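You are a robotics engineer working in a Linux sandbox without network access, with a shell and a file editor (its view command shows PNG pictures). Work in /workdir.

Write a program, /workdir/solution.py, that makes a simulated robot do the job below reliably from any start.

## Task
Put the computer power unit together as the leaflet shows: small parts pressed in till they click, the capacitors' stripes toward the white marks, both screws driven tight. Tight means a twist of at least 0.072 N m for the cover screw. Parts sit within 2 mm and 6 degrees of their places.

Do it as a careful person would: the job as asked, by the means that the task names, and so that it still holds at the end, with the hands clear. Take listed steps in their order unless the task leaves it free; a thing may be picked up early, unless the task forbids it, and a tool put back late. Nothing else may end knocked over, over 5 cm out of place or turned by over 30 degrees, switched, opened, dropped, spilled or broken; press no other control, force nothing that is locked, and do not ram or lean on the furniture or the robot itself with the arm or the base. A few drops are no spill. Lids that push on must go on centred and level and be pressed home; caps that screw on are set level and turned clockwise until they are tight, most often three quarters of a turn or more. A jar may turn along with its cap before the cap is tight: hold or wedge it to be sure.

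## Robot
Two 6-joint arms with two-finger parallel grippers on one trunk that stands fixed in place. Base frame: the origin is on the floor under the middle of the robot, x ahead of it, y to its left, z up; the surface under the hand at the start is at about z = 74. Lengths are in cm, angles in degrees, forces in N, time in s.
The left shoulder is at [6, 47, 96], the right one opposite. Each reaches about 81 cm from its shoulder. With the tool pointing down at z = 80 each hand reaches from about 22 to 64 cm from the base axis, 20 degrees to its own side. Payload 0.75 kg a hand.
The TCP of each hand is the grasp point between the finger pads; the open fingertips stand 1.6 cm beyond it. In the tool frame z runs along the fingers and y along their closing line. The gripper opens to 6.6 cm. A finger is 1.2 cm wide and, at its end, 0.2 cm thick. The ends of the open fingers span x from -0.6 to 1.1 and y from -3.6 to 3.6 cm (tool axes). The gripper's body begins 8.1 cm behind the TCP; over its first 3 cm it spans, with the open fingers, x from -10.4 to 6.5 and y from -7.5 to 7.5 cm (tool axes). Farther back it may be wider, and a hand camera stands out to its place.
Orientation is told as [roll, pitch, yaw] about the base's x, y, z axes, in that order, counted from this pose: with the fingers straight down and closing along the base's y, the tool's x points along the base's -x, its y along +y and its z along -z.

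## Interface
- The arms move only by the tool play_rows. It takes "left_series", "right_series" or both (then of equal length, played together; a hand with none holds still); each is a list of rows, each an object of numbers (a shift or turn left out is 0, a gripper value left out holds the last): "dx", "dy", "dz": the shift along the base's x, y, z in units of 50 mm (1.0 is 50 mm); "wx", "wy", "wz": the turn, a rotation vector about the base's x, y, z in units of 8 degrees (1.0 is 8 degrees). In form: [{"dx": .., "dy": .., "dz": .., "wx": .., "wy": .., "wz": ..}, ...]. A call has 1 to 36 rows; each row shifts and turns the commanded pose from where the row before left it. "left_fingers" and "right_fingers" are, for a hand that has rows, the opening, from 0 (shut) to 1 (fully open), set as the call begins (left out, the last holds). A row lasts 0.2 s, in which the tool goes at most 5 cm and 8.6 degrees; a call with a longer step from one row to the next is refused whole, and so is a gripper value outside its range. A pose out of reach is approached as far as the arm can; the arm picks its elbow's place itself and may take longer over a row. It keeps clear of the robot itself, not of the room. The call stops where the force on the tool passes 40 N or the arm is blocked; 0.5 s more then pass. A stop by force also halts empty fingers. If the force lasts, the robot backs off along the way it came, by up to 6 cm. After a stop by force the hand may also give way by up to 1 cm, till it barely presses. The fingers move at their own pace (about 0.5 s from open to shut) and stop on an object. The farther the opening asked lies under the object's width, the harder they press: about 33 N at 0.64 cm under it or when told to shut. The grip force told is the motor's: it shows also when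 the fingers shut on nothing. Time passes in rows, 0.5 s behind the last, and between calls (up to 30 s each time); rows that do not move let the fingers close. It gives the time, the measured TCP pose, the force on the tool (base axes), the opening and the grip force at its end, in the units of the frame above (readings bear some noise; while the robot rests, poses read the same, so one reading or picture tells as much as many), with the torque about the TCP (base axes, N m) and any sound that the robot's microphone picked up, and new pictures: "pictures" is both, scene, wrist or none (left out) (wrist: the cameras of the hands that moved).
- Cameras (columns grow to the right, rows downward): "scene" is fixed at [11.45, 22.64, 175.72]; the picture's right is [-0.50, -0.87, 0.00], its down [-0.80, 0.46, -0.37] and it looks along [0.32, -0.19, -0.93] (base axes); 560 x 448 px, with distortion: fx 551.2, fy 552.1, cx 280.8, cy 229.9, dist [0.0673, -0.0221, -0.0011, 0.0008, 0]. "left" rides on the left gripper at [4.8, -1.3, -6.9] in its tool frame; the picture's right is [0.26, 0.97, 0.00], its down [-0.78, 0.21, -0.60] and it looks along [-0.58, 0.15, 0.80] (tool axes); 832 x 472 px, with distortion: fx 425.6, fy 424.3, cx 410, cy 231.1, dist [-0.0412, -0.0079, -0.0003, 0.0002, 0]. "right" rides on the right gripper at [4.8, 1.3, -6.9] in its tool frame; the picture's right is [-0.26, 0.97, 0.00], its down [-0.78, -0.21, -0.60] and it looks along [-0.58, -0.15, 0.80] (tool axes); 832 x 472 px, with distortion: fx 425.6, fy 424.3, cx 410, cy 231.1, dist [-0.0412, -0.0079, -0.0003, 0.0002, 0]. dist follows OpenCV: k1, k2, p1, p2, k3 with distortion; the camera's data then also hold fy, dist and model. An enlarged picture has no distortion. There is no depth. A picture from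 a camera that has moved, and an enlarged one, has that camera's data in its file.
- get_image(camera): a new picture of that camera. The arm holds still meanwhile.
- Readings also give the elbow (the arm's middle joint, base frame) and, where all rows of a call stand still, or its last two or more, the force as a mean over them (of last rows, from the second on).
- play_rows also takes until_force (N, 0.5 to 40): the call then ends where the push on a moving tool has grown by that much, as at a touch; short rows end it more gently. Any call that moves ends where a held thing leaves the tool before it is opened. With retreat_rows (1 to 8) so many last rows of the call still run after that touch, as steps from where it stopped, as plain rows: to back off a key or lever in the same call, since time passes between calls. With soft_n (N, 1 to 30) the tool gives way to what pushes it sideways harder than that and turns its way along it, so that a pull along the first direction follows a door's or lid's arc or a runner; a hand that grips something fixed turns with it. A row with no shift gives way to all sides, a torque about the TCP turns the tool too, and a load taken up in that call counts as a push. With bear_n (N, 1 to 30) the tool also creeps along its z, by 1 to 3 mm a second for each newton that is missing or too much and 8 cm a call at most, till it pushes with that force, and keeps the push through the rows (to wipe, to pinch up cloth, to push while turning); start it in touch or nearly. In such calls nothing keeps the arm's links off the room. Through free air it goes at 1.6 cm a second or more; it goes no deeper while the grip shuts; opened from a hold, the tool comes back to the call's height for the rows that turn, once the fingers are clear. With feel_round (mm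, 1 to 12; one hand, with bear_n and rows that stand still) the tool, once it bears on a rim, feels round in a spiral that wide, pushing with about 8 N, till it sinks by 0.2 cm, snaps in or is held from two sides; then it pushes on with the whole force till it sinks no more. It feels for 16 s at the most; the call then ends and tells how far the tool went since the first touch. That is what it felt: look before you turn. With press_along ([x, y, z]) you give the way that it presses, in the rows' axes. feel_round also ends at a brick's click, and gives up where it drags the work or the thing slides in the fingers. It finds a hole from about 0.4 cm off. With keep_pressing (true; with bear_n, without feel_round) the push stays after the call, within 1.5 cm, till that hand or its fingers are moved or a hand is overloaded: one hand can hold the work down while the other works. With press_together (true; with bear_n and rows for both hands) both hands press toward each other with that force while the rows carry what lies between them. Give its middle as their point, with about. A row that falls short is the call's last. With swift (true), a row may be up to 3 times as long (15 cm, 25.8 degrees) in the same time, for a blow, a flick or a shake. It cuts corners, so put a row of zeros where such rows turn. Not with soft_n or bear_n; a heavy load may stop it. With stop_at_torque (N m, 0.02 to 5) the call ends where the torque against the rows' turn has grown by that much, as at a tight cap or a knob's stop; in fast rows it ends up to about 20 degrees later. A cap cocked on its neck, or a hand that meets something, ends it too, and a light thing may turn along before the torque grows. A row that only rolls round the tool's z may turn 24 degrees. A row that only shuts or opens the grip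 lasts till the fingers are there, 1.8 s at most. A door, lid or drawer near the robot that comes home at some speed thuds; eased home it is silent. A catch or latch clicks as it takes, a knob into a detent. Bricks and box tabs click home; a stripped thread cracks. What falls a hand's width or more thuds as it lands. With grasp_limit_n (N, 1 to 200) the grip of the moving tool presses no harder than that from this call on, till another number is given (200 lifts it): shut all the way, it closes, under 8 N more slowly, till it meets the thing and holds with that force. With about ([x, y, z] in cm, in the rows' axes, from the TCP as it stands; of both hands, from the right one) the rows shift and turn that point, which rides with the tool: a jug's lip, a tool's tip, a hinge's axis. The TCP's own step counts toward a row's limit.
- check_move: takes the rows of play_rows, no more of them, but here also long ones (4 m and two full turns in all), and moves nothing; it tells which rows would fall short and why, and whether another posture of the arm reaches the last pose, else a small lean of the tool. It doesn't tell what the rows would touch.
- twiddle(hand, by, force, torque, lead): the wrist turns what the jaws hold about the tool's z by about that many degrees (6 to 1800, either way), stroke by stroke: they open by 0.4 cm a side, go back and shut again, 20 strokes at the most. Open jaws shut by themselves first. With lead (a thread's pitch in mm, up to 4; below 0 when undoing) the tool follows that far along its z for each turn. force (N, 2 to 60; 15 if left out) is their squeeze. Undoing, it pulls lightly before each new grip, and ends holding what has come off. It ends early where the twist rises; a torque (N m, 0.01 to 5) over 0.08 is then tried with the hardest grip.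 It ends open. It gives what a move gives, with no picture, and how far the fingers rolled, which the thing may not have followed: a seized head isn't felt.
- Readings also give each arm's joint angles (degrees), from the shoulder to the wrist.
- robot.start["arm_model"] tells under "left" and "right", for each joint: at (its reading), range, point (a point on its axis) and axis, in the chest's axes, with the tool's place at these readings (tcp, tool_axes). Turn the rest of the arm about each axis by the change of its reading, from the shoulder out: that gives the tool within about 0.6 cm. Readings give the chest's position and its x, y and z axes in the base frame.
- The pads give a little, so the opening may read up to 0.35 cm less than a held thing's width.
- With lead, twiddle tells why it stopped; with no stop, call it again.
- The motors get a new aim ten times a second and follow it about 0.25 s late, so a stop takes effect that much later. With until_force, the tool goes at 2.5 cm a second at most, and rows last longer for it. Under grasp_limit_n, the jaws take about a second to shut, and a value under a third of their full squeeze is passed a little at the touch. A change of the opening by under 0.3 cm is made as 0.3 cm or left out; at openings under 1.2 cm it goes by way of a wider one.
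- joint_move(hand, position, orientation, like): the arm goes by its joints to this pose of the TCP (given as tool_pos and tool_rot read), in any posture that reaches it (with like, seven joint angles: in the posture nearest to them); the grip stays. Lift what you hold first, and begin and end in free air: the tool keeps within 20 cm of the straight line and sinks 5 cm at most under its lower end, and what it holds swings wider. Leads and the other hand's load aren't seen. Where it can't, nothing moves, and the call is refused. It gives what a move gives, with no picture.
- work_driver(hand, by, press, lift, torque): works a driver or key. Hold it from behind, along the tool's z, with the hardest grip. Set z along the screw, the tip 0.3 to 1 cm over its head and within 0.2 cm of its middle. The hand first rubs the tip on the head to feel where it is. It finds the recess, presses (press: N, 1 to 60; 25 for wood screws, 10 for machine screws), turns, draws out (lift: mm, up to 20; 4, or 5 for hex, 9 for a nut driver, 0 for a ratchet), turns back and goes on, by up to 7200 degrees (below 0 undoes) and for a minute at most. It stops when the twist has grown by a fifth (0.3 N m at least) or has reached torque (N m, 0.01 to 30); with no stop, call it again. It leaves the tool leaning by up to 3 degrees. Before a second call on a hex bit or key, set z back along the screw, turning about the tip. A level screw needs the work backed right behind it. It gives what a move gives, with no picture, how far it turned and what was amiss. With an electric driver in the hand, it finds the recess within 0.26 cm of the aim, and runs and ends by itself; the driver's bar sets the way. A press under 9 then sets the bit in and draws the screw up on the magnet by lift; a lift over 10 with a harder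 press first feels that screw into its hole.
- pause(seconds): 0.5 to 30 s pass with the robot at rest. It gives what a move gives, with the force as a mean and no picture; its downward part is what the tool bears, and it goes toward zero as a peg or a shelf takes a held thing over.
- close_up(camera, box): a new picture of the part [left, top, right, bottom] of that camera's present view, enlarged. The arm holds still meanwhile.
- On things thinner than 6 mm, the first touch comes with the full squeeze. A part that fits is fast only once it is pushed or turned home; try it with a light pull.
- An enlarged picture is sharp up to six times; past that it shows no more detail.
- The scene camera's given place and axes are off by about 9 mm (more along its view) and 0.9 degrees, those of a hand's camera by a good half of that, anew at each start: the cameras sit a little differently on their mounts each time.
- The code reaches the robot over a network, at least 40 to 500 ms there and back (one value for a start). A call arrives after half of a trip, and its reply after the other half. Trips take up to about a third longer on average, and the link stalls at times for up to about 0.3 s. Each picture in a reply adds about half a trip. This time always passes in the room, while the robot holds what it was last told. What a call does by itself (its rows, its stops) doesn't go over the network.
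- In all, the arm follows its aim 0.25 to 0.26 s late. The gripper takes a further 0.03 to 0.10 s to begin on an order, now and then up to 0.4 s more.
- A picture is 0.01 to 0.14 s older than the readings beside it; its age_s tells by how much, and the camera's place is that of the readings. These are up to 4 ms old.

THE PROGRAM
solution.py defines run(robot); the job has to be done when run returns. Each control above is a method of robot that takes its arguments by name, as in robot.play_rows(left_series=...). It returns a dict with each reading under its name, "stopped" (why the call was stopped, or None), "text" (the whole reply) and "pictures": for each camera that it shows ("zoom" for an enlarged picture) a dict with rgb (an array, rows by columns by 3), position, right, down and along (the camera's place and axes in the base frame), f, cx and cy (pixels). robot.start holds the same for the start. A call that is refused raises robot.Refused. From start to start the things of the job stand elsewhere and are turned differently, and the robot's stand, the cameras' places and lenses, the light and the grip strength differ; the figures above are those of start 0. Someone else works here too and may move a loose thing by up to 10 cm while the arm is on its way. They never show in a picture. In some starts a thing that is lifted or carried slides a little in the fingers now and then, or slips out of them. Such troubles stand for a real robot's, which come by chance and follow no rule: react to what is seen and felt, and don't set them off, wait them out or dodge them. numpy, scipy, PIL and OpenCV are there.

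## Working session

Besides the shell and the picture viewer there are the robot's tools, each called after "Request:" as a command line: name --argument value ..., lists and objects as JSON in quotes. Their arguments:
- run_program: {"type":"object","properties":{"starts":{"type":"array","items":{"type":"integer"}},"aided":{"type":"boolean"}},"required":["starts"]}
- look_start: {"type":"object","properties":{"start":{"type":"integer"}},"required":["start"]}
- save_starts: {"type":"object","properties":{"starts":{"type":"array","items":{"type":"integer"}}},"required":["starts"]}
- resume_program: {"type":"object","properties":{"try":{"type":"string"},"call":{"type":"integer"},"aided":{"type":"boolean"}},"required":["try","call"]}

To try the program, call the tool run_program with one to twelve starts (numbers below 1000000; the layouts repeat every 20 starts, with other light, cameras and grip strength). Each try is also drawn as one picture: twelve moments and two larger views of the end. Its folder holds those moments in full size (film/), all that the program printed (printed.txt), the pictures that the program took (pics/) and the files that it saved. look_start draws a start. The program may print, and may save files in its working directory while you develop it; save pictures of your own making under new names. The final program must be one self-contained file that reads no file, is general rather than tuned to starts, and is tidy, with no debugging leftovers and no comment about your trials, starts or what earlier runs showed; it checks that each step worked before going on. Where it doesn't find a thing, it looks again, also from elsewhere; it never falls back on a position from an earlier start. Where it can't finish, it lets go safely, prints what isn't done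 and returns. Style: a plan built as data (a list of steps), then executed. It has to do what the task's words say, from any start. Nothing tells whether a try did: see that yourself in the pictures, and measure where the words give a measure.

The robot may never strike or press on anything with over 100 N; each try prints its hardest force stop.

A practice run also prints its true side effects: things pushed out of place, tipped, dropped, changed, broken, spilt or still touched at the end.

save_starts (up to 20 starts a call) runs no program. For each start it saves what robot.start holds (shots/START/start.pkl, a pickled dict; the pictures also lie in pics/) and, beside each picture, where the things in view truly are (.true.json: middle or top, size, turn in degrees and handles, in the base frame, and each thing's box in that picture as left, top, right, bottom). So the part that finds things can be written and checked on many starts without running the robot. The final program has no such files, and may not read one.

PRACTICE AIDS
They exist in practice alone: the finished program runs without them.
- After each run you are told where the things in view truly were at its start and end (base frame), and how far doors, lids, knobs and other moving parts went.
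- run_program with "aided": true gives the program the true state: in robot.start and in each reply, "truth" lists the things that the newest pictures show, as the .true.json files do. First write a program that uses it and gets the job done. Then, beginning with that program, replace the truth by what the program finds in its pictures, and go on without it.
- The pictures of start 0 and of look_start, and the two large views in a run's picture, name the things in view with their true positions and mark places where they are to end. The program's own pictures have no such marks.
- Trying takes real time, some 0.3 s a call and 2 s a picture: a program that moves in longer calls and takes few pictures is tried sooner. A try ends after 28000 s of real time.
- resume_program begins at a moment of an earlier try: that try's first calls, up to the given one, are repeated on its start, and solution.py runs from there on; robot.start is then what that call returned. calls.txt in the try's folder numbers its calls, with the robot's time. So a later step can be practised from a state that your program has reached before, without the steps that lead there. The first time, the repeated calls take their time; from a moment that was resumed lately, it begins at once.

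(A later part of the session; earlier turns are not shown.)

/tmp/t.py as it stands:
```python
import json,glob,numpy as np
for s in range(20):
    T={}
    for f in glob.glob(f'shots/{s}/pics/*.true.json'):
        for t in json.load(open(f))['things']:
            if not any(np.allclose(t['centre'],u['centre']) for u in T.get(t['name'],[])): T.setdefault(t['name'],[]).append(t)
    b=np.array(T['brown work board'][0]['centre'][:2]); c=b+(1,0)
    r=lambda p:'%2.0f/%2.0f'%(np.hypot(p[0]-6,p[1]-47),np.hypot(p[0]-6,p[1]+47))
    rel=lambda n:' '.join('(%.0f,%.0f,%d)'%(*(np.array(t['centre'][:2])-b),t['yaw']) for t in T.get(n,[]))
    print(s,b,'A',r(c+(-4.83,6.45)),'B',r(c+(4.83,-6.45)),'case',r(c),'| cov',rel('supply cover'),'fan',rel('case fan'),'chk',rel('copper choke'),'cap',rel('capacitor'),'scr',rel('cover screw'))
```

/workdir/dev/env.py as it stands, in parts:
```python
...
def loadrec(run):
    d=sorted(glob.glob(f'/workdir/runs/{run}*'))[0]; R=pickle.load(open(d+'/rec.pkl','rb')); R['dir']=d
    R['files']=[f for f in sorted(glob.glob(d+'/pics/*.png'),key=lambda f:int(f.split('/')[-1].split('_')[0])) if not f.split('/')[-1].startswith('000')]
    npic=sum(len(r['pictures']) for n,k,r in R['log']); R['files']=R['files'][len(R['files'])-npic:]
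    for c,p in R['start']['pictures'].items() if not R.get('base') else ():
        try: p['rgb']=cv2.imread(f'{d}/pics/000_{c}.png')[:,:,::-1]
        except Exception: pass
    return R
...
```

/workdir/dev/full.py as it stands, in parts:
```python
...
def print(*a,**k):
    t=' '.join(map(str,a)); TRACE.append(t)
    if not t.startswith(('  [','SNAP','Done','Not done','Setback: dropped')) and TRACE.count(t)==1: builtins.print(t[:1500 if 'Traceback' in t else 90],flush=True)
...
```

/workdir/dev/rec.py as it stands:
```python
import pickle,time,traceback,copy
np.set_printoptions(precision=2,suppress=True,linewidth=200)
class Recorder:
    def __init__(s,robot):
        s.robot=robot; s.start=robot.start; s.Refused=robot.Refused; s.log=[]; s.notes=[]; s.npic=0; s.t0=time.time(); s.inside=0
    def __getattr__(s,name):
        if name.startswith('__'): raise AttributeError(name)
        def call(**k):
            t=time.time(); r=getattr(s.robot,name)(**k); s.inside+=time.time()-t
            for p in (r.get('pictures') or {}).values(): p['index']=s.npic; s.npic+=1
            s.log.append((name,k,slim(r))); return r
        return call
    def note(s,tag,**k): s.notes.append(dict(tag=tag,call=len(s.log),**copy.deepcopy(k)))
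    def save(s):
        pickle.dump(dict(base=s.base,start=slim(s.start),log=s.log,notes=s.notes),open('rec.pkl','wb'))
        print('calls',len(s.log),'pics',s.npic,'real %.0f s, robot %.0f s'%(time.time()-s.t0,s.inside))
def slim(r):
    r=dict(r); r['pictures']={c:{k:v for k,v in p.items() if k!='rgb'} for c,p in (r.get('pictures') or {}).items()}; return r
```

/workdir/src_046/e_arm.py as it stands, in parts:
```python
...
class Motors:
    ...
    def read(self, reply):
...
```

Request:
run_program --starts '[56,57,58,59,60,61,62,63,64,65,66,67]'

```text
start 56: the program ran to its end; ended at 3013 s after 1562 calls; force stops 1, the hardest at 41 N; side effects: none; picture: runs/046_start56/film.png
truly, at the start (base frame, cm): supply board middle [43.5, 22.6, 78.6], turned -90.0 degrees; case fan middle [50.7, 33.7, 79.2], turned -164.0 degrees; supply cover middle [42.5, -21.8, 79.8], turned -118.0 degrees; ceramic fuse middle [26.0, 22.5, 76.3], turned -90.0 degrees; copper choke middle [34.4, 29.4, 75.8], turned -91.0 degrees; control card middle [26.0, 32.0, 77.8], turned -90.0 degrees; capacitor middle [26.2, -10.4, 76.3], turned 51.0 degrees; capacitor middle [31.6, 34.7, 76.3], turned 85.0 degrees; cover screw middle [28.0, -15.6, 75.5], turned -163.0 degrees; cover screw middle [27.9, -3.0, 75.5], turned -163.0 degrees; cross screwdriver middle [28.8, -25.9, 85.4], turned -115.0 degrees; steel supply case middle [38.5, 5.4, 79.3], turned -90.0 degrees; brown work board middle [37.5, 5.5, 78.3], turned -90.0 degrees; power unit leaflet middle [68.0, 7.4, 87.3], turned -86.0 degrees
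truly, at the end (base frame, cm): supply cover middle [38.5, 5.4, 80.5], turned 90.0 degrees; cover screw middle [43.3, -1.0, 83.3], turned 23.0 degrees; cross screwdriver middle [28.4, -25.8, 85.4], turned -59.0 degrees; replacement battery middle [46.5, -68.5, 74.9], turned 2.0 degrees
Setback: the fuse has not clicked.
calls 1562 pics 342 real 4787 s, robot 4070 s

start 57: the program ran to its end; ended at 883 s after 470 calls; force stops 1, the hardest at 40 N; side effects: none; picture: runs/046_start57/film.png
truly, at the start (base frame, cm): supply board middle [53.5, 17.6, 78.6], turned -90.0 degrees; case fan middle [60.7, 34.7, 79.2], turned 128.0 degrees; supply cover middle [52.5, -19.0, 79.8], turned -90.0 degrees; ceramic fuse middle [36.0, 17.5, 76.3], turned -90.0 degrees; copper choke middle [44.1, 30.1, 75.8], turned 158.0 degrees; control card middle [36.0, 27.0, 77.8], turned -90.0 degrees; capacitor middle [60.2, 8.2, 76.3], turned 35.0 degrees; capacitor middle [52.1, 32.6, 76.3], turned -31.0 degrees; cover screw middle [34.9, -21.4, 75.5], turned -108.0 degrees; cross screwdriver middle [38.8, -30.9, 85.4], turned -115.0 degrees; steel supply case middle [48.5, 0.4, 79.3], turned -90.0 degrees; brown work board middle [47.5, 0.5, 78.3], turned -90.0 degrees
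truly, at the end (base frame, cm): supply board middle [48.5, 1.1, 78.9], turned -94.0 degrees; case fan middle [60.6, 34.6, 79.2], turned 129.0 degrees; supply cover middle [52.4, -19.1, 79.8], turned -90.0 degrees; ceramic fuse middle [36.2, -3.2, 75.5], turned 10.0 degrees; copper choke middle [43.9, 30.1, 75.8], turned 158.0 degrees; control card middle [35.9, 26.9, 77.8], turned -90.0 degrees; capacitor middle [60.1, 8.1, 76.3], turned 35.0 degrees; capacitor middle [52.0, 32.5, 76.3], turned -31.0 degrees; cover screw middle [34.8, -21.5, 75.5], turned -108.0 degrees; cover screw middle [45.3, -28.8, 75.5], turned -36.0 degrees; cross screwdriver middle [38.7, -31.0, 85.4], turned -115.0 degrees
Setback: the fuse has not clicked.
Setback: the fingers did not close on the fuse.
Setback: the right hand was stopped short of its goal.
Setback: no hand can take the fuse.
Could not press in the fuse: no hand can take the fuse.
calls 470 pics 121 real 1083 s, robot 721 s

start 58: the program ran to its end; ended at 3662 s after 1756 calls; force stops 2, the hardest at 40 N; side effects: none; picture: runs/046_start58/film.png
truly, at the start (base frame, cm): supply board middle [53.5, 17.6, 78.6], turned -90.0 degrees; case fan middle [37.6, 32.1, 79.2], turned 94.0 degrees; supply cover middle [52.5, -19.0, 79.8], turned -90.0 degrees; ceramic fuse middle [36.0, 17.5, 76.3], turned -90.0 degrees; copper choke middle [51.8, 33.6, 75.8], turned -117.0 degrees; control card middle [36.0, 27.0, 77.8], turned -90.0 degrees; capacitor middle [35.9, -1.5, 76.3], turned 162.0 degrees; capacitor middle [40.4, 11.2, 76.3], turned 118.0 degrees; cover screw middle [43.1, -11.5, 75.5], turned -23.0 degrees; cover screw middle [41.4, -21.3, 75.5], turned -11.0 degrees; cross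 screwdriver middle [38.8, -30.9, 85.4], turned -115.0 degrees; steel supply case middle [48.5, 0.4, 79.3], turned -90.0 degrees; brown work board middle [47.5, 0.5, 78.3], turned -90.0 degrees; power unit leaflet middle [75.7, -10.8, 87.3], turned -94.0 degrees
truly, at the end (base frame, cm): case fan middle [46.4, -5.6, 79.4], turned -90.0 degrees; supply cover middle [48.5, 0.5, 80.5], turned -90.0 degrees; cover screw middle [43.8, 6.9, 83.3], turned -78.0 degrees; cover screw middle [53.4, -5.9, 83.3], turned -58.0 degrees; cross screwdriver middle [38.6, -31.2, 85.4], turned -143.0 degrees
Setback: the fuse has not clicked.
Setback: the choke has slid in the fingers.
calls 1756 pics 385 real 5306 s, robot 4706 s

start 59: the program ran to its end; ended at 3264 s after 1446 calls; force stops 0; side effects: none; picture: runs/046_start59/film.png
truly, at the start (base frame, cm): supply board middle [48.5, 17.6, 78.6], turned -90.0 degrees; case fan middle [50.3, 28.2, 79.2], turned -172.0 degrees; supply cover middle [47.2, -22.5, 79.8], turned 115.0 degrees; copper choke middle [30.7, 8.3, 75.8], turned 53.0 degrees; control card middle [31.0, 27.0, 77.8], turned -90.0 degrees; capacitor middle [43.0, 36.1, 76.3], turned -68.0 degrees; capacitor middle [38.3, 32.5, 76.3], turned 40.0 degrees; cover screw middle [41.6, 10.9, 75.5], turned -123.0 degrees; cover screw middle [29.6, -21.5, 75.5], turned -139.0 degrees; cross screwdriver middle [33.8, -30.9, 85.4], turned -114.0 degrees; steel supply case middle [43.5, 0.4, 79.3], turned -90.0 degrees; brown work board middle [42.5, 0.5, 78.3], turned -90.0 degrees; power unit leaflet middle [70.3, 7.0, 87.3], turned -89.0 degrees
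truly, at the end (base frame, cm): case fan middle [41.4, -5.6, 79.4], turned -90.0 degrees; supply cover middle [43.5, 0.5, 80.5], turned 90.0 degrees; cover screw middle [48.3, -6.0, 83.3], turned -118.0 degrees; cross screwdriver middle [33.7, -30.6, 85.4], turned -88.0 degrees
calls 1446 pics 324 real 4719 s, robot 4046 s

start 60: the program ran to its end; ended at 3468 s after 1664 calls; force stops 0; side effects: none; picture: runs/046_start60/film.png
truly, at the start (base frame, cm): supply board middle [48.5, 22.6, 78.6], turned -90.0 degrees; case fan middle [35.4, 37.4, 79.2], turned 164.0 degrees; supply cover middle [47.4, -17.9, 79.8], turned 69.0 degrees; ceramic fuse middle [31.0, 22.5, 76.3], turned -90.0 degrees; copper choke middle [43.6, 37.6, 75.8], turned -57.0 degrees; control card middle [31.0, 32.0, 77.8], turned -90.0 degrees; capacitor middle [32.5, -3.2, 76.3], turned 76.0 degrees; capacitor middle [52.4, 41.1, 76.3], turned -55.0 degrees; cover screw middle [37.7, -4.1, 75.5], turned -167.0 degrees; cover screw middle [35.2, -19.8, 75.5], turned 155.0 degrees; cross screwdriver middle [33.8, -25.9, 85.4], turned -114.0 degrees; steel supply case middle [43.5, 5.4, 79.3], turned -90.0 degrees; brown work board middle [42.5, 5.5, 78.3], turned -90.0 degrees; power unit leaflet middle [72.1, 3.7, 87.3], turned -86.0 degrees
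truly, at the end (base frame, cm): supply cover middle [43.5, 5.4, 80.5], turned 90.0 degrees; cover screw middle [48.4, -1.0, 83.3], turned -132.0 degrees; cross screwdriver middle [33.5, -25.7, 85.4], turned -76.0 degrees
Setback: the fingers did not close on the screw 2.
Setback: the screw 2 is not where it was.
Setback: the capacitor 1 is not where it was.
calls 1664 pics 370 real 5081 s, robot 4361 s

start 61: the program ran to its end; ended at 2954 s after 1610 calls; force stops 0; side effects: none; picture: runs/046_start61/film.png
truly, at the start (base frame, cm): supply board middle [38.5, 27.6, 78.6], turned -90.0 degrees; case fan middle [35.8, 47.6, 79.2], turned 83.0 degrees; supply cover middle [38.6, -16.2, 79.8], turned -81.0 degrees; ceramic fuse middle [21.0, 27.5, 76.3], turned -90.0 degrees; copper choke middle [43.1, 43.4, 75.8], turned -118.0 degrees; control card middle [21.0, 37.0, 77.8], turned -90.0 degrees; capacitor middle [31.9, -3.6, 76.3], turned -26.0 degrees; capacitor middle [37.4, 37.0, 76.3], turned 93.0 degrees; cover screw middle [23.8, 26.3, 75.5], turned 138.0 degrees; cover screw middle [47.0, 16.2, 75.5], turned -18.0 degrees; steel supply case middle [33.5, 10.4, 79.3], turned -90.0 degrees; brown work board middle [32.5, 10.5, 78.3], turned -90.0 degrees; cross screwdriver middle [23.8, -20.9, 85.4], turned -114.0 degrees; power unit leaflet middle [63.6, 7.0, 87.3], turned -91.0 degrees
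truly, at the end (base frame, cm): supply cover middle [33.6, 10.5, 80.5], turned 90.0 degrees; cover screw middle [28.8, 16.9, 83.3], turned -4.0 degrees; cover screw middle [38.4, 4.1, 83.3], turned -33.0 degrees; cross screwdriver middle [23.5, -20.6, 85.4], turned -86.0 degrees; replacement battery middle [41.5, -63.5, 74.9], turned 2.0 degrees
Setback: the screw 1 is not where it was.
calls 1610 pics 365 real 4400 s, robot 3731 s

start 62: the program ran to its end; ended at 3110 s after 1638 calls; force stops 0; side effects: none; picture: runs/046_start62/film.png
truly, at the start (base frame, cm): supply board middle [43.5, 17.6, 78.6], turned -90.0 degrees; case fan middle [28.0, 35.8, 79.2], turned -114.0 degrees; supply cover middle [42.5, -19.0, 79.8], turned -90.0 degrees; ceramic fuse middle [26.0, 17.5, 76.3], turned -90.0 degrees; copper choke middle [33.2, 18.2, 76.0], turned -54.0 degrees; control card middle [26.0, 27.0, 77.8], turned -90.0 degrees; capacitor middle [50.9, -0.2, 76.3], turned -7.0 degrees; capacitor middle [24.9, 12.5, 76.3], turned -16.0 degrees; cover screw middle [25.8, -23.8, 75.5], turned -151.0 degrees; cover screw middle [50.5, 5.4, 75.5], turned -16.0 degrees; cross screwdriver middle [28.8, -30.9, 85.4], turned -115.0 degrees; steel supply case middle [38.5, 0.4, 79.3], turned -90.0 degrees; brown work board middle [37.5, 0.5, 78.3], turned -90.0 degrees; power unit leaflet middle [65.1, -12.2, 87.3], turned -92.0 degrees
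truly, at the end (base frame, cm): supply cover middle [38.5, 0.4, 80.5], turned 90.0 degrees; cover screw middle [33.8, 6.9, 83.3], turned 8.0 degrees; cover screw middle [43.3, -6.0, 83.3], turned 158.0 degrees; cross screwdriver middle [28.7, -30.6, 85.4], turned -96.0 degrees
calls 1638 pics 350 real 4586 s, robot 3879 s

start 63: the program ran to its end; ended at 3201 s after 1751 calls; force stops 0; side effects: none; picture: runs/046_start63/film.png
truly, at the start (base frame, cm): supply board middle [48.5, 17.6, 78.6], turned -90.0 degrees; case fan middle [54.3, 34.2, 79.2], turned 23.0 degrees; supply cover middle [46.1, -28.3, 79.8], turned -96.0 degrees; ceramic fuse middle [31.0, 17.5, 76.3], turned -90.0 degrees; copper choke middle [41.6, 38.3, 75.8], turned 163.0 degrees; control card middle [31.0, 27.0, 77.8], turned -90.0 degrees; capacitor middle [32.6, -9.6, 76.3], turned 2.0 degrees; capacitor middle [39.2, 20.8, 76.3], turned 6.0 degrees; cover screw middle [28.8, -19.7, 75.5], turned 155.0 degrees; cover screw middle [35.2, -24.7, 75.5], turned -47.0 degrees; cross screwdriver middle [33.8, -30.9, 85.4], turned -115.0 degrees; steel supply case middle [43.5, 0.4, 79.3], turned -90.0 degrees; brown work board middle [42.5, 0.5, 78.3], turned -90.0 degrees
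truly, at the end (base frame, cm): supply board middle [43.6, 1.2, 78.3], turned -90.0 degrees; supply cover middle [43.5, 0.5, 80.5], turned 90.0 degrees; cover screw middle [38.8, 6.9, 83.3], turned -26.0 degrees; cross screwdriver middle [33.9, -30.8, 85.4], turned -108.0 degrees
Setback: the capacitor 1 is not where it was.
Setback: the screw 1 does not go in.
calls 1751 pics 373 real 4907 s, robot 4259 s

start 64: the program ran to its end; ended at 2870 s after 1573 calls; force stops 1, the hardest at 43 N; side effects: none; picture: runs/046_start64/film.png
truly, at the start (base frame, cm): supply board middle [48.5, 22.6, 78.6], turned -90.0 degrees; case fan middle [52.9, 42.1, 79.2], turned 115.0 degrees; supply cover middle [46.7, -15.0, 79.8], turned 78.0 degrees; ceramic fuse middle [31.0, 22.5, 76.3], turned -90.0 degrees; copper choke middle [30.1, 17.8, 75.8], turned 154.0 degrees; control card middle [31.0, 32.0, 77.8], turned -90.0 degrees; capacitor middle [44.0, 40.7, 76.3], turned -24.0 degrees; capacitor middle [55.6, 2.4, 76.3], turned 176.0 degrees; cover screw middle [29.6, -9.6, 75.5], turned -125.0 degrees; cover screw middle [29.2, 4.5, 75.5], turned 71.0 degrees; cross screwdriver middle [33.8, -25.9, 85.4], turned -114.0 degrees; steel supply case middle [43.5, 5.4, 79.3], turned -90.0 degrees; brown work board middle [42.5, 5.5, 78.3], turned -90.0 degrees; power unit leaflet middle [73.3, -0.9, 87.3], turned -91.0 degrees
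truly, at the end (base frame, cm): supply cover middle [43.6, 5.5, 80.5], turned 90.0 degrees; cover screw middle [48.4, -1.0, 83.3], turned -13.0 degrees; cross screwdriver middle [33.9, -26.1, 85.4], turned -108.0 degrees
Setback: the fuse has not clicked.
Setback: the fuse has turned in the fingers.
Setback: the right hand was stopped on its way.
calls 1573 pics 341 real 4420 s, robot 3769 s

start 65: the program ran to its end; ended at 3561 s after 1744 calls; force stops 1, the hardest at 40 N; side effects: none; picture: runs/046_start65/film.png
truly, at the start (base frame, cm): supply board middle [53.5, 17.6, 78.6], turned -90.0 degrees; case fan middle [50.9, 33.6, 79.2], turned -121.0 degrees; supply cover middle [52.7, -22.7, 79.8], turned -78.0 degrees; ceramic fuse middle [36.0, 17.5, 76.3], turned -90.0 degrees; copper choke middle [38.1, 6.1, 75.8], turned -46.0 degrees; control card middle [36.0, 27.0, 77.8], turned -90.0 degrees; capacitor middle [42.1, 32.8, 76.3], turned -177.0 degrees; capacitor middle [35.7, 1.5, 76.3], turned 126.0 degrees; cover screw middle [35.7, 10.1, 75.5], turned 67.0 degrees; cover screw middle [43.0, -10.9, 75.5], turned -112.0 degrees; cross screwdriver middle [38.8, -30.9, 85.4], turned -114.0 degrees; steel supply case middle [48.5, 0.4, 79.3], turned -90.0 degrees; brown work board middle [47.5, 0.5, 78.3], turned -90.0 degrees
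truly, at the end (base frame, cm): case fan middle [46.4, -5.3, 79.4], turned -90.0 degrees; supply cover middle [48.6, 0.6, 80.5], turned -90.0 degrees; cover screw middle [53.4, -5.9, 83.3], turned -37.0 degrees; cover screw middle [43.8, 7.0, 83.3], turned -34.0 degrees; cross screwdriver middle [38.8, -30.9, 85.4], turned -95.0 degrees
Setback: the board does not come up.
Setback: the fuse has not clicked.
calls 1744 pics 364 real 5148 s, robot 4472 s

start 66: the program ran to its end; ended at 2290 s after 1250 calls; force stops 0; side effects: none; picture: runs/046_start66/film.png
truly, at the start (base frame, cm): supply board middle [43.5, 17.6, 78.6], turned -90.0 degrees; case fan middle [47.5, 34.8, 79.2], turned -138.0 degrees; supply cover middle [42.5, -19.0, 79.8], turned -90.0 degrees; ceramic fuse middle [26.0, 17.5, 76.3], turned -90.0 degrees; copper choke middle [31.9, 32.5, 75.8], turned -83.0 degrees; control card middle [26.0, 27.0, 77.8], turned -90.0 degrees; capacitor middle [43.6, 10.5, 76.3], turned -108.0 degrees; capacitor middle [50.6, -2.2, 76.3], turned -45.0 degrees; cover screw middle [26.0, -16.5, 75.5], turned -104.0 degrees; cover screw middle [29.7, 10.5, 75.5], turned -167.0 degrees; steel supply case middle [38.5, 0.4, 79.3], turned -90.0 degrees; cross screwdriver middle [28.8, -30.9, 85.4], turned -115.0 degrees; brown work board middle [37.5, 0.5, 78.3], turned -90.0 degrees; power unit leaflet middle [64.9, -9.3, 87.3], turned -91.0 degrees
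truly, at the end (base frame, cm): supply board middle [38.6, 1.2, 78.3], turned -90.0 degrees; case fan middle [36.4, -5.5, 79.4], turned -90.0 degrees; supply cover middle [38.5, 0.5, 80.5], turned -90.0 degrees; cover screw middle [26.0, -16.5, 75.5], turned -104.0 degrees; cover screw middle [43.3, -5.7, 84.0], turned 7.0 degrees; cross screwdriver middle [28.9, -30.9, 85.4], turned -115.0 degrees
Setback: the fuse has not clicked.
Setback: the screw 1 does not sit right.
Setback: the screw 1 does not go in.
Setback: there is no place to put the screw 1 down.
Could not set the first screw in its hole: there is no place to put the screw 1 down.
Trouble in clearing the hands: there is no place to put the screw 1 down.
calls 1250 pics 281 real 3183 s, robot 2599 s

start 67: the program ran to its end; ended at 775 s after 465 calls; force stops 2, the hardest at 46 N; side effects: none; picture: runs/046_start67/film.png
truly, at the start (base frame, cm): supply board middle [43.5, 17.6, 78.6], turned -90.0 degrees; case fan middle [32.2, 37.4, 79.2], turned 116.0 degrees; supply cover middle [43.7, -20.3, 79.8], turned 88.0 degrees; ceramic fuse middle [26.0, 17.5, 76.3], turned -90.0 degrees; copper choke middle [41.7, 31.6, 75.8], turned 78.0 degrees; control card middle [26.0, 27.0, 77.8], turned -90.0 degrees; capacitor middle [50.8, 0.8, 76.3], turned 128.0 degrees; capacitor middle [26.5, -8.0, 76.3], turned -51.0 degrees; cross screwdriver middle [28.8, -30.9, 85.4], turned -115.0 degrees; steel supply case middle [38.5, 0.4, 79.3], turned -90.0 degrees; brown work board middle [37.5, 0.5, 78.3], turned -90.0 degrees; power unit leaflet middle [67.4, -0.4, 87.3], turned -93.0 degrees
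truly, at the end (base frame, cm): supply board middle [34.9, 10.9, 81.5], turned -57.0 degrees; case fan middle [32.2, 37.4, 79.2], turned 116.0 degrees; supply cover middle [43.7, -20.3, 79.8], turned 88.0 degrees; ceramic fuse middle [29.6, 9.4, 82.1], turned -57.0 degrees; copper choke middle [33.4, 12.1, 83.9], turned -57.0 degrees; control card middle [27.7, 26.0, 76.5], turned -9.0 degrees; capacitor middle [50.8, 0.8, 76.3], turned 128.0 degrees; capacitor middle [26.5, -8.0, 76.3], turned -51.0 degrees; cross screwdriver middle [28.8, -30.9, 85.4], turned -115.0 degrees
Setback: the choke is not where it was.
Setback: the card has turned in the fingers.
Setback: the left hand was stopped on its way.
Could not press in the control card: the card has turned in the fingers.
calls 465 pics 139 real 1063 s, robot 656 s
```

```bash
cd /workdir && for s in 56 57; do echo "== $s"; awk '/SNAP s1 /{f=1} f{print} /SNAP s3 /{exit}' runs/046_start$s/trace.txt | grep -v "trim left\|travel" | cut -c1-170 | head -75; done
```

```text
== 56
SNAP s1 call 55
Done: have the screws within reach.
  [58 t103] look lw reg 0.80/447 pic 26
  [61 t106] PLAN board left lean 0>0 w2.9 final True to (1.01 0.65 1.08|-0 0 0) cpu 0
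  [64 t112] look lwz reg 0.77/970 board 0.71/1735 (5.03 17.14 1.38|1 0 -0) pic 28
  [67 t118] look lz reg 0.75/499 board 0.69/911 (5.04 17.12 1.39|1 0 -0) pic 29
  [75 t131] look lz reg 0.78/452 board 0.66/896 (4.23 17.50 3.41|1 2 1) ray [-0.12  0.48 -0.87] pic 30
  [75 t131] picked board opening 2.96
  [78 t134] look lwz reg 0.78/729 board 0.69/1814 (0.31 0.29 11.73|-0 -1 -0) ray [-0.07  0.46 -0.89] pic 32
  [82 t141] look lz reg 0.74/422 board 0.70/876 (-0.12 0.09 9.47|-0 0 -0) ray [-0.09  0.46 -0.88] pic 33
  [96 t162] look lz reg 0.73/424 board 0.69/885 (0.02 0.14 7.09|-0 -0 1) ray [-0.09  0.46 -0.88] pic 34
  [99 t167] look lz reg 0.71/436 board 0.71/871 (-0.05 1.23 5.79|0 0 -0) ray [-0.09  0.47 -0.88] pic 35
  [108 t180] look lz reg 0.66/432 board 0.71/882 (-0.16 0.99 3.45|-0 0 -0) ray [-0.1   0.47 -0.88] pic 36
  [116 t192] look lz reg 0.75/367 board 0.70/842 (-0.04 0.57 2.60|-1 0 -0) ray [-0.09  0.46 -0.88] pic 37
  [123 t202] touch left [-0.34  0.44 -1.26  0.97  0.62  0.27] F [-6.1  8.2  6.7]
  [124 t202] look lz reg 0.78/367 board 0.70/866 (0.23 0.25 2.09|-0 -0 -0) ray [-0.08  0.45 -0.89] pic 38
  [127 t206] look lz reg 0.76/345 board 0.69/894 (-0.10 0.54 2.50|-0 0 -0) ray [-0.09  0.46 -0.89] pic 39
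  [142 t228] touch left [-0.11  0.14 -0.25  0.15  0.31 -0.24] F [-0.4  1.2  7.8]
  [143 t228] look lz reg 0.76/384 board 0.72/890 (0.00 0.56 1.04|-0 -0 0) ray [-0.09  0.45 -0.89] pic 40
  [147 t234] pressed clicked 0
  [151 t239] look lwz reg 0.75/2755 board 0.74/1620 (0.01 0.56 1.10|-0 0 0) pic 42
  [151 t239] sits_right True (0.01 0.56 1.10|-0 0 0)
SNAP s2 call 151
Done: set the supply board on its pegs.
  [154 t246] look lw reg 0.84/420 pic 43
  [155 t246] look lz reg 0.87/583 fuse 0.87/84 (-12.41 17.10 1.03|-0 -0 -0) pic 44
  [158 t249] PLAN fuse left lean 0>0 w0.6 final True to (-4.31 1.92 2.23|0 0 0) cpu 0
  [162 t259] look lwz reg 0.76/1098 fuse 0.80/133 (-12.41 17.12 1.02|-0 -0 -0) pic 46
  [164 t262] look lz reg 0.75/494 fuse 0.85/78 (-12.41 17.13 1.02|-0 -0 -0) pic 47
  [173 t277] look lz reg 0.74/401 fuse 0.58/103 (-12.52 17.20 3.87|-1 0 -2) ray [ 0.09 -0.5  -0.86] pic 48
  [173 t277] picked fuse opening 0.50
  [176 t282] look lwz reg 0.74/2384 fuse 0.69/119 (-5.40 1.92 4.77|-0 -0 0) ray [ 0.11 -0.48 -0.87] pic 50
  [182 t292] look lz reg 0.76/1062 fuse 0.71/71 (-5.30 1.98 2.98|-0 -0 1) ray [ 0.11 -0.48 -0.87] pic 51
  [186 t298] touch left [-0.09  0.02 -0.63  0.3   0.21 -0.69] F [-1.4 -0.9  6.6]
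  [187 t298] look lz reg 0.71/976 fuse 0.74/68 (-5.22 1.87 2.57|-1 -0 1) ray [ 0.11 -0.48 -0.87] pic 52
  [193 t306] look lz reg 0.73/1086 fuse 0.73/73 (-5.24 1.80 3.23|-0 0 -0) ray [ 0.1  -0.47 -0.88] pic 53
  [201 t319] touch left [-0.01  0.08 -0.66 -0.5  -0.31 -0.29] F [-4.1  7.6 10.4]
  [202 t319] look lz reg 0.75/988 fuse 0.71/68 (-5.24 1.88 2.59|-1 0 0) ray [ 0.1  -0.46 -0.88] pic 54
  [205 t322] look lz reg 0.57/1041 fuse 0.74/72 (-5.18 1.87 2.97|-1 0 0) ray [ 0.1  -0.46 -0.88] pic 55
  [212 t333] touch left [-0.08  0.42 -0.83  0.91 -0.2   0.41] F [-4.4  9.8  6.3]
  [213 t333] look lz reg 0.72/1058 fuse 0.78/69 (-5.14 1.50 2.82|-1 -0 -0) ray [ 0.1  -0.46 -0.88] pic 56
  [217 t338] look lz reg 0.76/1039 fuse 0.75/70 (-5.25 2.29 3.41|-0 -0 1) ray [ 0.11 -0.44 -0.89] pic 57
  [225 t351] touch left [ 0.04 -0.28 -0.8   0.14 -0.29  0.12] F [ 0.4 -0.2  7.4]
  [226 t351] look lz reg 0.74/974 fuse 0.71/65 (-5.24 2.21 2.76|0 0 -0) ray [ 0.1  -0.45 -0.89] pic 58
  [231 t357] look lz reg 0.72/1013 fuse 0.62/72 (-5.09 1.96 3.41|-0 -0 -1) ray [ 0.1  -0.46 -0.88] pic 59
  [238 t368] touch left [-0.5   0.22 -0.91  0.18  0.71 -0.35] F [-3.7  7.  10.6]
  [239 t368] look lz reg 0.71/994 fuse 0.60/71 (-4.76 1.70 2.83|-2 -1 0) ray [ 0.12 -0.46 -0.88] pic 60
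  [242 t371] look lz reg 0.74/1061 fuse 0.66/73 (-5.31 1.98 3.42|-2 -0 -0) ray [ 0.1  -0.45 -0.89] pic 61
  [257 t394] touch left [ 0.01  0.13 -0.71  1.71  0.31 -0.08] F [-1.2 -0.3 10.7]
  [258 t394] look lz reg 0.73/1032 fuse 0.72/70 (-5.27 1.86 2.67|-2 -0 0) ray [ 0.11 -0.45 -0.89] pic 62
  [265 t404] pressed clicked 0
  [266 t404] look lz reg 0.72/994 fuse 0.78/64 (-5.27 1.89 2.42|-7 -0 0) ray [ 0.11 -0.46 -0.88] pic 63
  [271 t411] look lwz reg 0.74/2768 fuse 0.76/181 (-5.27 1.82 2.22|-1 -0 0) pic 65
  [278 t423] touch left [ 0.02  0.19 -1.1  -0.15  0.17 -0.6 ] F [-1.   2.7 10.6]
  [285 t433] PLAY left False: stops so far: 1, the hardest at 41 N | stopped in row 7 (left hand): the force on the tool passed its limit at 41 N (the readings are from a
  [286 t434] pressed clicked 0
Setback: the fuse has not clicked.
  [291 t441] look lw reg 0.75/1299 pic 66
  [292 t441] look lz reg 0.80/1827 fuse 0.87/142 (-5.24 1.90 2.24|-1 -0 1) pic 67
  [295 t444] PLAN fuse left lean 1>0 w0.6 final True to (-4.26 1.93 2.25|-0 -0 -0) cpu 0
  [298 t448] look lwz reg 0.75/3000 fuse 0.79/162 (-5.22 1.92 2.26|-1 -1 0) pic 69
  [301 t453] look lz reg 0.75/1321 fuse 0.77/87 (-5.21 1.93 2.28|-2 -1 0) pic 70
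  [306 t462] look lz reg 0.40/822 fuse 0.73/109 (-4.69 2.27 5.00|-1 -0 1) ray [ 0.12 -0.53 -0.84] pic 71
  [306 t462] picked fuse opening 0.50
  [309 t465] look lwz reg 0.35/2279 fuse 0.67/116 (-4.78 2.19 4.95|-1 -1 1) ray [ 0.11 -0.52 -0.84] pic 73
  [315 t476] look lz reg 0.52/975 fuse 0.74/66 (-5.29 2.05 2.93|-1 -1 0) ray [ 0.12 -0.5  -0.86] pic 74
  [324 t490] touch left [ 0.02 -0.05 -0.45  0.69  0.99 -0.05] F [-5.4  8.3 11.6]
  [325 t490] look lz reg 0.69/929 fuse 0.70/58 (-5.25 1.92 2.42|-2 -1 0) ray [ 0.12 -0.5  -0.86] pic 75
  [328 t495] PLAY left True: heard: snap | stops so far: 1, the hardest at 41 N
  [329 t496] pressed clicked 1
SNAP s3 call 331
== 57
SNAP s1 call 67
Done: have the screws within reach.
  [70 t136] look lw reg 0.81/431 pic 34
  [73 t138] PLAN board left lean 15>15 w2.9 final True to (1.01 0.65 1.09|-0 -0 -0) cpu 0
  [76 t142] look lwz reg 0.80/645 board 0.74/1659 (4.98 17.12 1.40|0 -0 -0) pic 36
  [80 t150] look lz reg 0.79/328 board 0.74/838 (4.99 17.11 1.43|0 0 -0) pic 37
  [88 t164] look lz reg 0.81/263 board 0.73/747 (4.54 17.39 3.50|1 1 -1) ray [-0.12  0.23 -0.97] pic 38
  [88 t164] picked board opening 2.96
  [92 t170] look lwz reg 0.84/537 board 0.73/1434 (0.18 0.13 11.35|-0 -0 0) ray [-0.1   0.2  -0.97] pic 40
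  [96 t177] look lz reg 0.84/256 board 0.73/703 (0.07 0.05 9.57|-0 0 1) ray [-0.11  0.21 -0.97] pic 41
  [108 t198] look lz reg 0.82/234 board 0.73/696 (-0.05 0.05 7.39|-0 -0 -0) ray [-0.1   0.21 -0.97] pic 42
  [118 t216] look lz reg 0.84/243 board 0.74/724 (-0.04 1.10 6.05|-0 0 1) ray [-0.11  0.21 -0.97] pic 43
  [122 t223] look lz reg 0.83/173 board 0.75/708 (-0.06 0.82 3.41|-1 -0 0) ray [-0.11  0.2  -0.97] pic 44
  [129 t234] look lz reg 0.79/169 board 0.76/661 (0.08 0.72 2.45|0 0 -0) ray [-0.11  0.22 -0.97] pic 45
  [142 t256] touch left [-0.09  0.05 -0.26  0.2  -0.28  1.  ] F [ 9.6 -6.7  9.3]
  [143 t256] look lz reg 0.80/201 board 0.76/693 (0.06 0.62 1.06|0 0 -1) ray [-0.11  0.21 -0.97] pic 46
  [147 t263] pressed clicked 0
  [151 t268] look lwz reg 0.77/2296 board 0.76/1588 (0.03 0.61 1.11|-0 -0 -1) pic 48
  [151 t268] sits_right True (0.03 0.61 1.11|-0 -0 -1)
SNAP s2 call 151
Done: set the supply board on its pegs.
  [155 t277] look lw reg 0.84/448 pic 49
  [156 t277] look lz reg 0.87/632 fuse 0.90/81 (-12.56 17.01 1.07|0 -0 0) pic 50
  [159 t280] PLAN fuse left lean 0>0 w0.6 final True to (-4.27 1.98 2.21|-0 0 -0) cpu 0
  [162 t289] look lwz reg 0.77/923 fuse 0.84/148 (-12.58 17.01 1.05|-0 -0 0) pic 52
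  [165 t295] look lz reg 0.75/443 fuse 0.86/92 (-12.57 17.02 1.06|-0 -0 -0) pic 53
  [174 t311] look lz reg 0.72/326 fuse 0.62/69 (-12.80 17.20 3.77|-0 0 -0) ray [ 0.15 -0.41 -0.9 ] pic 54
  [174 t311] picked fuse opening 0.49
  [178 t318] look lwz reg 0.72/1742 fuse 0.68/105 (-5.22 1.89 4.86|1 -0 -0) ray [ 0.15 -0.41 -0.9 ] pic 56
  [180 t322] look lz reg 0.77/788 fuse 0.66/60 (-5.34 1.97 3.23|-0 0 0) ray [ 0.15 -0.42 -0.9 ] pic 57
  [192 t343] touch left [-0.07  0.2  -0.62  0.76 -0.   -0.46] F [ 0.1 -1.2 12.9]
  [193 t343] look lz reg 0.75/758 fuse 0.77/56 (-5.21 1.90 2.53|0 0 0) ray [ 0.15 -0.43 -0.89] pic 58
  [198 t350] look lz reg 0.73/703 fuse 0.68/56 (-5.26 1.93 3.13|-0 -0 0) ray [ 0.15 -0.44 -0.89] pic 59
  [204 t361] touch left [-0.08  0.31 -0.78  0.66 -0.04 -0.43] F [ 5.8 -9.2  7.8]
  [205 t361] look lz reg 0.73/709 fuse 0.65/58 (-5.21 1.76 2.61|-1 0 0) ray [ 0.15 -0.44 -0.88] pic 60
  [210 t368] look lz reg 0.76/789 fuse 0.65/63 (-5.15 1.83 3.00|-0 0 1) ray [ 0.15 -0.44 -0.89] pic 61
  [219 t384] touch left [-0.03  0.37 -0.68  0.26 -0.17  0.47] F [-10.3  11.6   7. ]
  [220 t384] look lz reg 0.75/726 fuse 0.62/56 (-5.22 1.66 2.52|-1 0 -0) ray [ 0.14 -0.44 -0.89] pic 62
  [227 t395] pressed clicked 0
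  [228 t395] look lz reg 0.73/722 fuse 0.64/55 (-5.33 1.82 2.35|-1 0 -1) ray [ 0.14 -0.43 -0.89] pic 63
  [236 t421] look rwz reg 0.67/2208 fuse 0.71/208 (-5.36 1.94 2.21|-1 0 -2) pic 65
  [243 t434] touch left [ 0.08 -0.1  -1.1   0.46  0.1  -0.41] F [ -9.  -12.3   8.7]
  [251 t446] pressed clicked 0
Setback: the fuse has not clicked.
  [256 t454] look rw reg 0.76/1041 pic 66
  [256 t454] FORGET cover
  [257 t454] look rz reg 0.79/1532 fuse 0.82/85 (-5.23 1.79 2.22|-0 0 0) pic 67
  [260 t459] look rw reg 0.77/1374 pic 68
  [263 t464] look rw reg 0.79/1218 pic 69
  [267 t469] look rw reg 0.79/1182 pic 70
  [270 t474] look rw reg 0.82/738 pic 71
  [275 t490] look lw reg 0.73/1271 pic 72
  [278 t494] look lw reg 0.79/889 pic 73
  [282 t502] look lw reg 0.79/576 pic 74
  [285 t506] look lw reg 0.83/516 pic 75
  [290 t522] look rw reg 0.74/493 pic 76
  [294 t529] look rw reg 0.76/353 pic 77
  [295 t529] spotted cover (5.04 -19.50 0.02|-0 -0 180)
  [298 t535] PLAN fuse left lean 1>0 w0.6 final True to (-4.25 1.98 2.22|-0 -0 -1) cpu 0
  [303 t550] look lwz reg 0.73/2383 fuse 0.62/202 (-5.18 1.75 2.36|-2 -0 2) pic 80
  [305 t555] look lz reg 0.75/1205 fuse 0.70/109 (-5.17 1.66 2.37|-1 -0 3) pic 81
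  [314 t574] FORGET fuse
Setback: the fingers did not close on the fuse.
  [318 t578] look lwz reg 0.77/3225 pic 83
  [322 t586] look lwz reg 0.77/2593 pic 85
  [322 t586] fallen fuse True (-4.19 1.58 2.54|-6 -0 3) up [-0.    0.11  0.99] cpu 13
  [325 t605] look lw reg 0.79/1258 pic 86
  [326 t605] look lz reg 0.82/1592 fuse 0.83/92 (-5.21 1.67 2.49|-6 -0 2) pic 87
  [329 t609] PLAN fuse right lean 9>15 w0.6 final True to (-4.25 1.90 2.25|-0 0 -0) cpu 0
  [335 t626] look rwz reg 0.73/2145 fuse 0.81/153 (-5.19 1.67 2.52|-7 -0 2) pic 89
  [339 t634] look rz reg 0.69/998 fuse 0.72/106 (-5.20 1.50 2.54|-8 -0 2) pic 90
  [349 t653] look rz reg 0.36/489 fuse 0.71/140 (-5.16 1.12 4.66|-8 -0 2) ray [-0.06 -0.4  -0.92] pic 91
  [349 t653] picked fuse opening 0.49
  [352 t657] look rwz reg 0.38/1690 fuse 0.73/238 (-4.80 1.60 4.97|0 -0 -1) ray [-0.07 -0.25 -0.96] pic 93
  [364 t679] look rz reg 0.40/871 fuse 0.62/112 (-5.11 1.97 3.35|1 1 -0) ray [-0.09 -0.24 -0.97] pic 94
```

```bash
cd /workdir && for r in 043 044 046; do for d in runs/${r}_start*; do echo -n "$(basename $d): "; awk '/SNAP s2 /{f=1} f{print} /SNAP s3 /{exit}' $d/trace.txt | awk '/touch left/{t=1;next} t&&/look/{match($0,/\([^)]*\)/); s=substr($0,RSTART+1,RLENGTH-2); split(s,a,"[ |]"); printf "[%s %s %s]",a[1],a[2],a[3]; t=0} /pressed clicked/{printf " P%s ",$NF} /Setback/{printf " SB "}' | cut -c1-230; echo; done; done | grep -v '^$'; sed -n 88,112p src/c_models.py
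```

```text
043_start32: [-5.28 1.94 2.44] P1 
043_start33: [-5.22 1.88 2.63][-5.23 1.91 2.25] P1 
043_start34: [-5.18 1.90 2.45] P1 
043_start35: [-5.13 1.81 2.61][-5.15 1.86 2.47] P1 
043_start36: [-5.21 1.88 2.28] P1 
043_start37: [-5.22 1.94 2.20] P1 
043_start38: [-5.21 1.87 2.28] P1 
043_start39: [-5.13 1.89 2.54][-5.13 1.96 2.22] P1 
043_start40: [-5.12 1.86 2.58][-5.18 1.84 2.64][-5.19 1.91 2.49] P1 
043_start41: [-5.32 1.85 2.57][-5.33 1.91 2.56][-5.35 1.99 2.65][-5.35 1.83 2.65][-5.36 1.84 2.66][-5.33 2.04 2.66] P1 
043_start42: [-5.20 1.90 2.30] P1 
043_start43: [-5.24 1.97 2.54][-5.32 2.01 2.66][-5.33 2.12 2.88][-5.34 1.70 2.82][-5.21 1.50 2.77][-5.25 1.97 2.63] P1 
044_start44: [-5.16 1.86 2.49][-5.16 2.05 2.50] P1 
044_start45: 
044_start46: [-5.24 1.98 2.57][-5.24 1.76 2.74][-5.27 1.76 2.74][-5.28 1.78 2.71][-5.37 1.72 2.87][-5.12 1.38 2.95][-5.32 1.85 2.67] P1 
044_start47: [-5.25 1.91 2.69][-5.03 1.74 2.85][-5.33 1.97 2.79][-5.24 2.17 2.72] P1 
044_start48: [-5.25 1.99 2.29] P1 
044_start49: [-5.22 1.82 2.56][-5.25 1.90 2.66][-5.20 1.87 2.58][-5.25 1.93 2.64][-5.22 2.01 2.34] P1 
044_start50: 
044_start51: [-5.30 1.87 2.58][-5.32 1.88 2.58][-5.29 1.99 2.56] P1 
044_start52: [-5.33 1.88 2.63][-5.28 1.89 2.55] P0  P0  SB [  ][-5.21 1.75 1.98] P1 
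044_start53: 
044_start54: [-5.28 1.89 2.50] P1 
044_start55: [-5.28 1.87 2.54][-5.29 1.89 2.60][-5.30 1.83 2.62][-5.09 1.51 2.80][-5.40 1.78 2.80][-5.10 1.70 2.82][-5.34 2.18 2.80][-4.87 1.07 2.90][-5.30 1.77 2.71] P0  P0  SB [  ][-5.27 1.90 2.30] P1 
046_start56: [-5.22 1.87 2.57][-5.24 1.88 2.59][-5.14 1.50 2.82][-5.24 2.21 2.76][-4.76 1.70 2.83][-5.27 1.86 2.67] P0  P0  SB [  ][-5.25 1.92 2.42] P1 
046_start57: [-5.21 1.90 2.53][-5.21 1.76 2.61][-5.22 1.66 2.52] P0  P0  SB [  ] SB [-5.22 1.97 3.33][-5.29 1.98 3.30] SB  SB  SB  SB  SB 
046_start58: [-5.27 1.99 2.58][-5.22 1.88 2.19] P0  P0  SB [  ][-5.27 2.16 2.52] P1 
046_start59: [-5.26 1.87 2.62][-5.25 1.84 2.63][-5.25 1.97 2.54] P1 
046_start60: [-5.17 1.93 2.53][-5.26 1.88 2.78][-5.27 2.00 2.66] P1 
046_start61: [-5.17 1.88 2.48] P1 
046_start62: [-5.31 1.85 2.65][-5.26 1.84 2.65][-5.12 1.38 2.75][-5.30 1.98 2.59] P1 
046_start63: [-5.28 1.86 2.61][-5.27 1.93 2.48] P1 
046_start64: [-5.24 1.71 2.68][-5.23 1.79 2.61][-5.31 2.15 2.90][-5.10 1.54 2.79] P0  P0  SB [  ] SB [-5.19 2.00 2.49] P1 
046_start65: [-5.23 1.97 2.58][-4.93 1.49 2.84][-5.06 1.66 2.84][-5.22 2.06 2.63] P0  P0  SB [  ][-5.60 2.51 2.95][-5.37 2.10 2.75] P1 
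046_start66: [-5.26 1.87 2.63][-5.22 1.87 2.63][-5.09 1.55 2.77][-5.30 2.11 2.67][-5.23 1.90 2.70][-5.37 1.88 2.81][-4.99 1.54 2.89][-5.31 2.37 2.91][-5.23 1.94 2.67] P0  P0  SB [  ][-5.24 2.02 2.40] P1 
046_start67: [-5.27 1.90 2.67][-5.02 1.58 2.80][-5.26 1.93 2.65] P1 
def board_solids():
    solids = box((-6.15, 6.15), (-4.6, 4.6), (-0.26, 0), 'ochre')
    for x, y in BOARD_HOLES:
        solids += dot(x, y, 0.01, 0.24, 'hole')
    for x, y in RINGS:
        solids += patch([(x - 1.33, y, 0.01), (x - 2.18, y + 0.75, 0.01), (x - 2.18, y - 0.75, 0.01)], 'white')
        solids += flared_ring((x, y), (1.19, 1.32), (1.24, 1.36), 0.47, 'black')
    solids += tray(CHOKE_SOCKET, [(1.38, 0.91, 0), (1.41, 1.01, 0.63), (1.41, 0.9, 0.63), (1.18, 0.76, 0.06)], 'ivory')
    solids += tray(CARD_SLOT, [(0.39, 1.77, 0), (0.42, 1.92, 0.71), (0.42, 1.92, 0.71), (0.13, 1.72, 0.05)], 'ivory')
    clip = twice(leaf(0.25, [(0.38, 0.51, 0), (0.38, 0.51, 1.12), (0.44, 0.53, 1.32)], 'brass'))
    stop = leaf(0.3, [(1.71, 1.81, 0), (1.71, 1.81, 1.0), (1.74, 1.83, 1.24)], 'brass')
    solids += placed(twice(placed(clip, (0, 1.3, 0)) + placed(stop, rotation=90 * Z)), (*FUSE_CLIPS, 0))
    solids += rounded_box((-1.55, 1.37), (-1.75, 0.47), (0.53, 3.93), 0.150, 'yellow')
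    solids += rounded_box((-1.22, 0.98), (-2.12, 0.83), (0.24, 3.86), 0.100, 'slate')
    solids += box((-1.36, 1.16), (-2.13, 0.76), (0, 0.42), 'black')
    solids += box((-4.57, 4.66), (-3.83, -3.55), (0, 4.22), 'steel')
    for x in np.linspace(-4.48, 4.58, 12):
        solids += box((x - 0.090, x + 0.090), (-4.54, -3.86), (0, 4.2), 'steel')
    for x in (-1.21, 1.22):
        solids += box((x - 0.48, x + 0.48), (-3.51, -3.18), (0.31, 2.01), 'black')
    for x, y in ((-5.29, -1.84), (-4.99, -2.84)):
        solids += post(x, y, 0.35, (0, 0.82), 'blue', 16) + dot(x, y, 1.12, 0.38, 'silver')
    return solids
```

```bash
cd /workdir && export OMP_NUM_THREADS=1 OPENBLAS_NUM_THREADS=1 && awk '/SNAP s2 /{f=1} f{print} /SNAP s3 /{exit}' runs/046_start58/trace.txt | grep -v "trim left\|travel" | cut -c1-150 | head -40; cat > /tmp/a.py <<'E'
exec(open('/workdir/dev/t.py').read())
for s in (56,58,64,65,66):
    R=loadrec('046_start%d'%s)
    print(s,[(i+1,n,[l for l in r.get('text','').split('\n') if 'heard' in l]) for i,(n,k,r) in enumerate(R['log']) if 'heard' in r.get('text','')][:6])
E
python3 /tmp/a.py
```

```text
SNAP s2 call 149
Done: set the supply board on its pegs.
  [153 t280] look lw reg 0.84/395 pic 52
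  [154 t280] look lz reg 0.84/607 fuse 0.87/85 (-12.56 16.98 1.05|0 -0 0) pic 53
  [157 t284] PLAN fuse left lean 0>0 w0.6 final True to (-4.28 2.02 2.20|-0 0 -0) cpu 0
  [161 t294] look lwz reg 0.77/856 fuse 0.83/158 (-12.55 16.97 1.04|0 -0 0) pic 55
  [164 t300] look lz reg 0.74/422 fuse 0.85/98 (-12.54 16.99 1.05|-0 -0 -0) pic 56
  [171 t314] look lz reg 0.70/328 fuse 0.64/105 (-12.91 17.28 3.56|-0 1 -1) ray [ 0.09 -0.42 -0.9 ] pic 57
  [171 t314] picked fuse opening 0.51
  [175 t321] look lwz reg 0.71/1841 fuse 0.69/148 (-5.11 1.78 4.79|-1 -1 0) ray [ 0.12 -0.42 -0.9 ] pic 59
  [179 t329] look lz reg 0.70/813 fuse 0.69/85 (-5.34 2.02 3.26|-0 0 -0) ray [ 0.1  -0.41 -0.91] pic 60
  [194 t356] touch left [-0.05  0.04 -0.69 -0.1   0.37 -0.02] F [-3.8  4.4 11. ]
  [195 t356] look lz reg 0.75/768 fuse 0.78/84 (-5.27 1.99 2.58|-1 -0 -0) ray [ 0.11 -0.4  -0.91] pic 61
  [198 t360] look lz reg 0.74/696 fuse 0.74/84 (-5.16 2.01 2.86|-0 -0 -0) ray [ 0.11 -0.39 -0.91] pic 62
  [212 t385] touch left [-0.14  0.19 -0.44  0.12  0.12 -0.36] F [-9.6 14.2 15.1]
  [213 t385] look lz reg 0.66/911 fuse 0.82/76 (-5.22 1.88 2.19|-2 -0 0) ray [ 0.11 -0.39 -0.91] pic 63
  [219 t395] PLAY left False: stops so far: 1, the hardest at 40 N | stopped in row 3 (left hand): the force on the tool passed its limit at 40 N (the
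  [220 t396] pressed clicked 0
  [221 t396] look lz reg 0.70/939 fuse 0.74/85 (-5.16 1.90 2.09|-2 -0 1) ray [ 0.11 -0.4  -0.91] pic 64
  [229 t424] look rwz reg 0.72/2140 fuse 0.81/241 (-5.31 1.95 2.26|-0 0 -1) pic 66
  [236 t438] touch left [ 0.52  0.06  0.03  0.36 -0.8   0.05] F [-6.4 -6.5  5.5]
  [243 t449] PLAY right False: stops so far: 2, the hardest at 40 N | stopped in row 8 (right hand): the force on the tool passed its limit at 40 N (t
  [244 t450] pressed clicked 0
Setback: the fuse has not clicked.
  [249 t459] look rw reg 0.78/1024 pic 67
  [249 t459] FORGET cover
  [250 t459] look rz reg 0.80/1604 fuse 0.88/88 (-5.30 1.95 2.30|-0 0 -1) pic 68
  [253 t465] look rw reg 0.79/1449 pic 69
  [257 t470] look rw reg 0.82/1000 pic 70
  [260 t474] look rw reg 0.79/1148 pic 71
  [263 t480] look rw reg 0.82/644 pic 72
  [268 t496] look lw reg 0.72/1208 pic 73
  [271 t500] look lw reg 0.73/761 pic 74
  [275 t508] look lw reg 0.77/597 pic 75
  [278 t513] look lw reg 0.82/344 pic 76
  [282 t528] look rw reg 0.61/287 pic 77
  [283 t528] spotted cover (5.03 -19.49 0.07|1 0 -180)
  [286 t535] PLAN fuse right lean 14>15 w0.6 final True to (-4.21 1.87 2.24|0 0 -0) cpu 0
  [289 t541] look rwz reg 0.74/2087 fuse 0.87/147 (-5.26 1.90 2.39|-1 1 -0) pic 80
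  [291 t546] look rz reg 0.74/1119 fuse 0.82/151 (-5.26 1.87 2.36|-1 1 -0) pic 81
56 [(328, 'play_rows', ['heard: snap']), (394, 'play_rows', ['heard: snap']), (452, 'play_rows', ['heard: snap']), (552, 'play_rows', ['heard: snap']), (701, 'play_rows', ['heard: snap'])]
58 [(324, 'play_rows', ['heard: snap']), (557, 'play_rows', ['heard: snap']), (598, 'play_rows', ['heard: snap']), (721, 'play_rows', ['heard: snap']), (840, 'play_rows', ['heard: snap'])]
64 [(324, 'play_rows', ['heard: snap']), (424, 'play_rows', ['heard: snap']), (460, 'play_rows', ['heard: snap']), (586, 'play_rows', ['heard: snap']), (669, 'play_rows', ['heard: snap'])]
65 [(389, 'play_rows', ['heard: snap']), (501, 'play_rows', ['heard: snap']), (537, 'play_rows', ['heard: snap']), (616, 'play_rows', ['heard: snap']), (746, 'play_rows', ['heard: snap'])]
66 [(376, 'play_rows', ['heard: snap']), (449, 'play_rows', ['heard: snap']), (481, 'play_rows', ['heard: snap']), (608, 'play_rows', ['heard: snap']), (719, 'play_rows', ['heard: snap'])]
```

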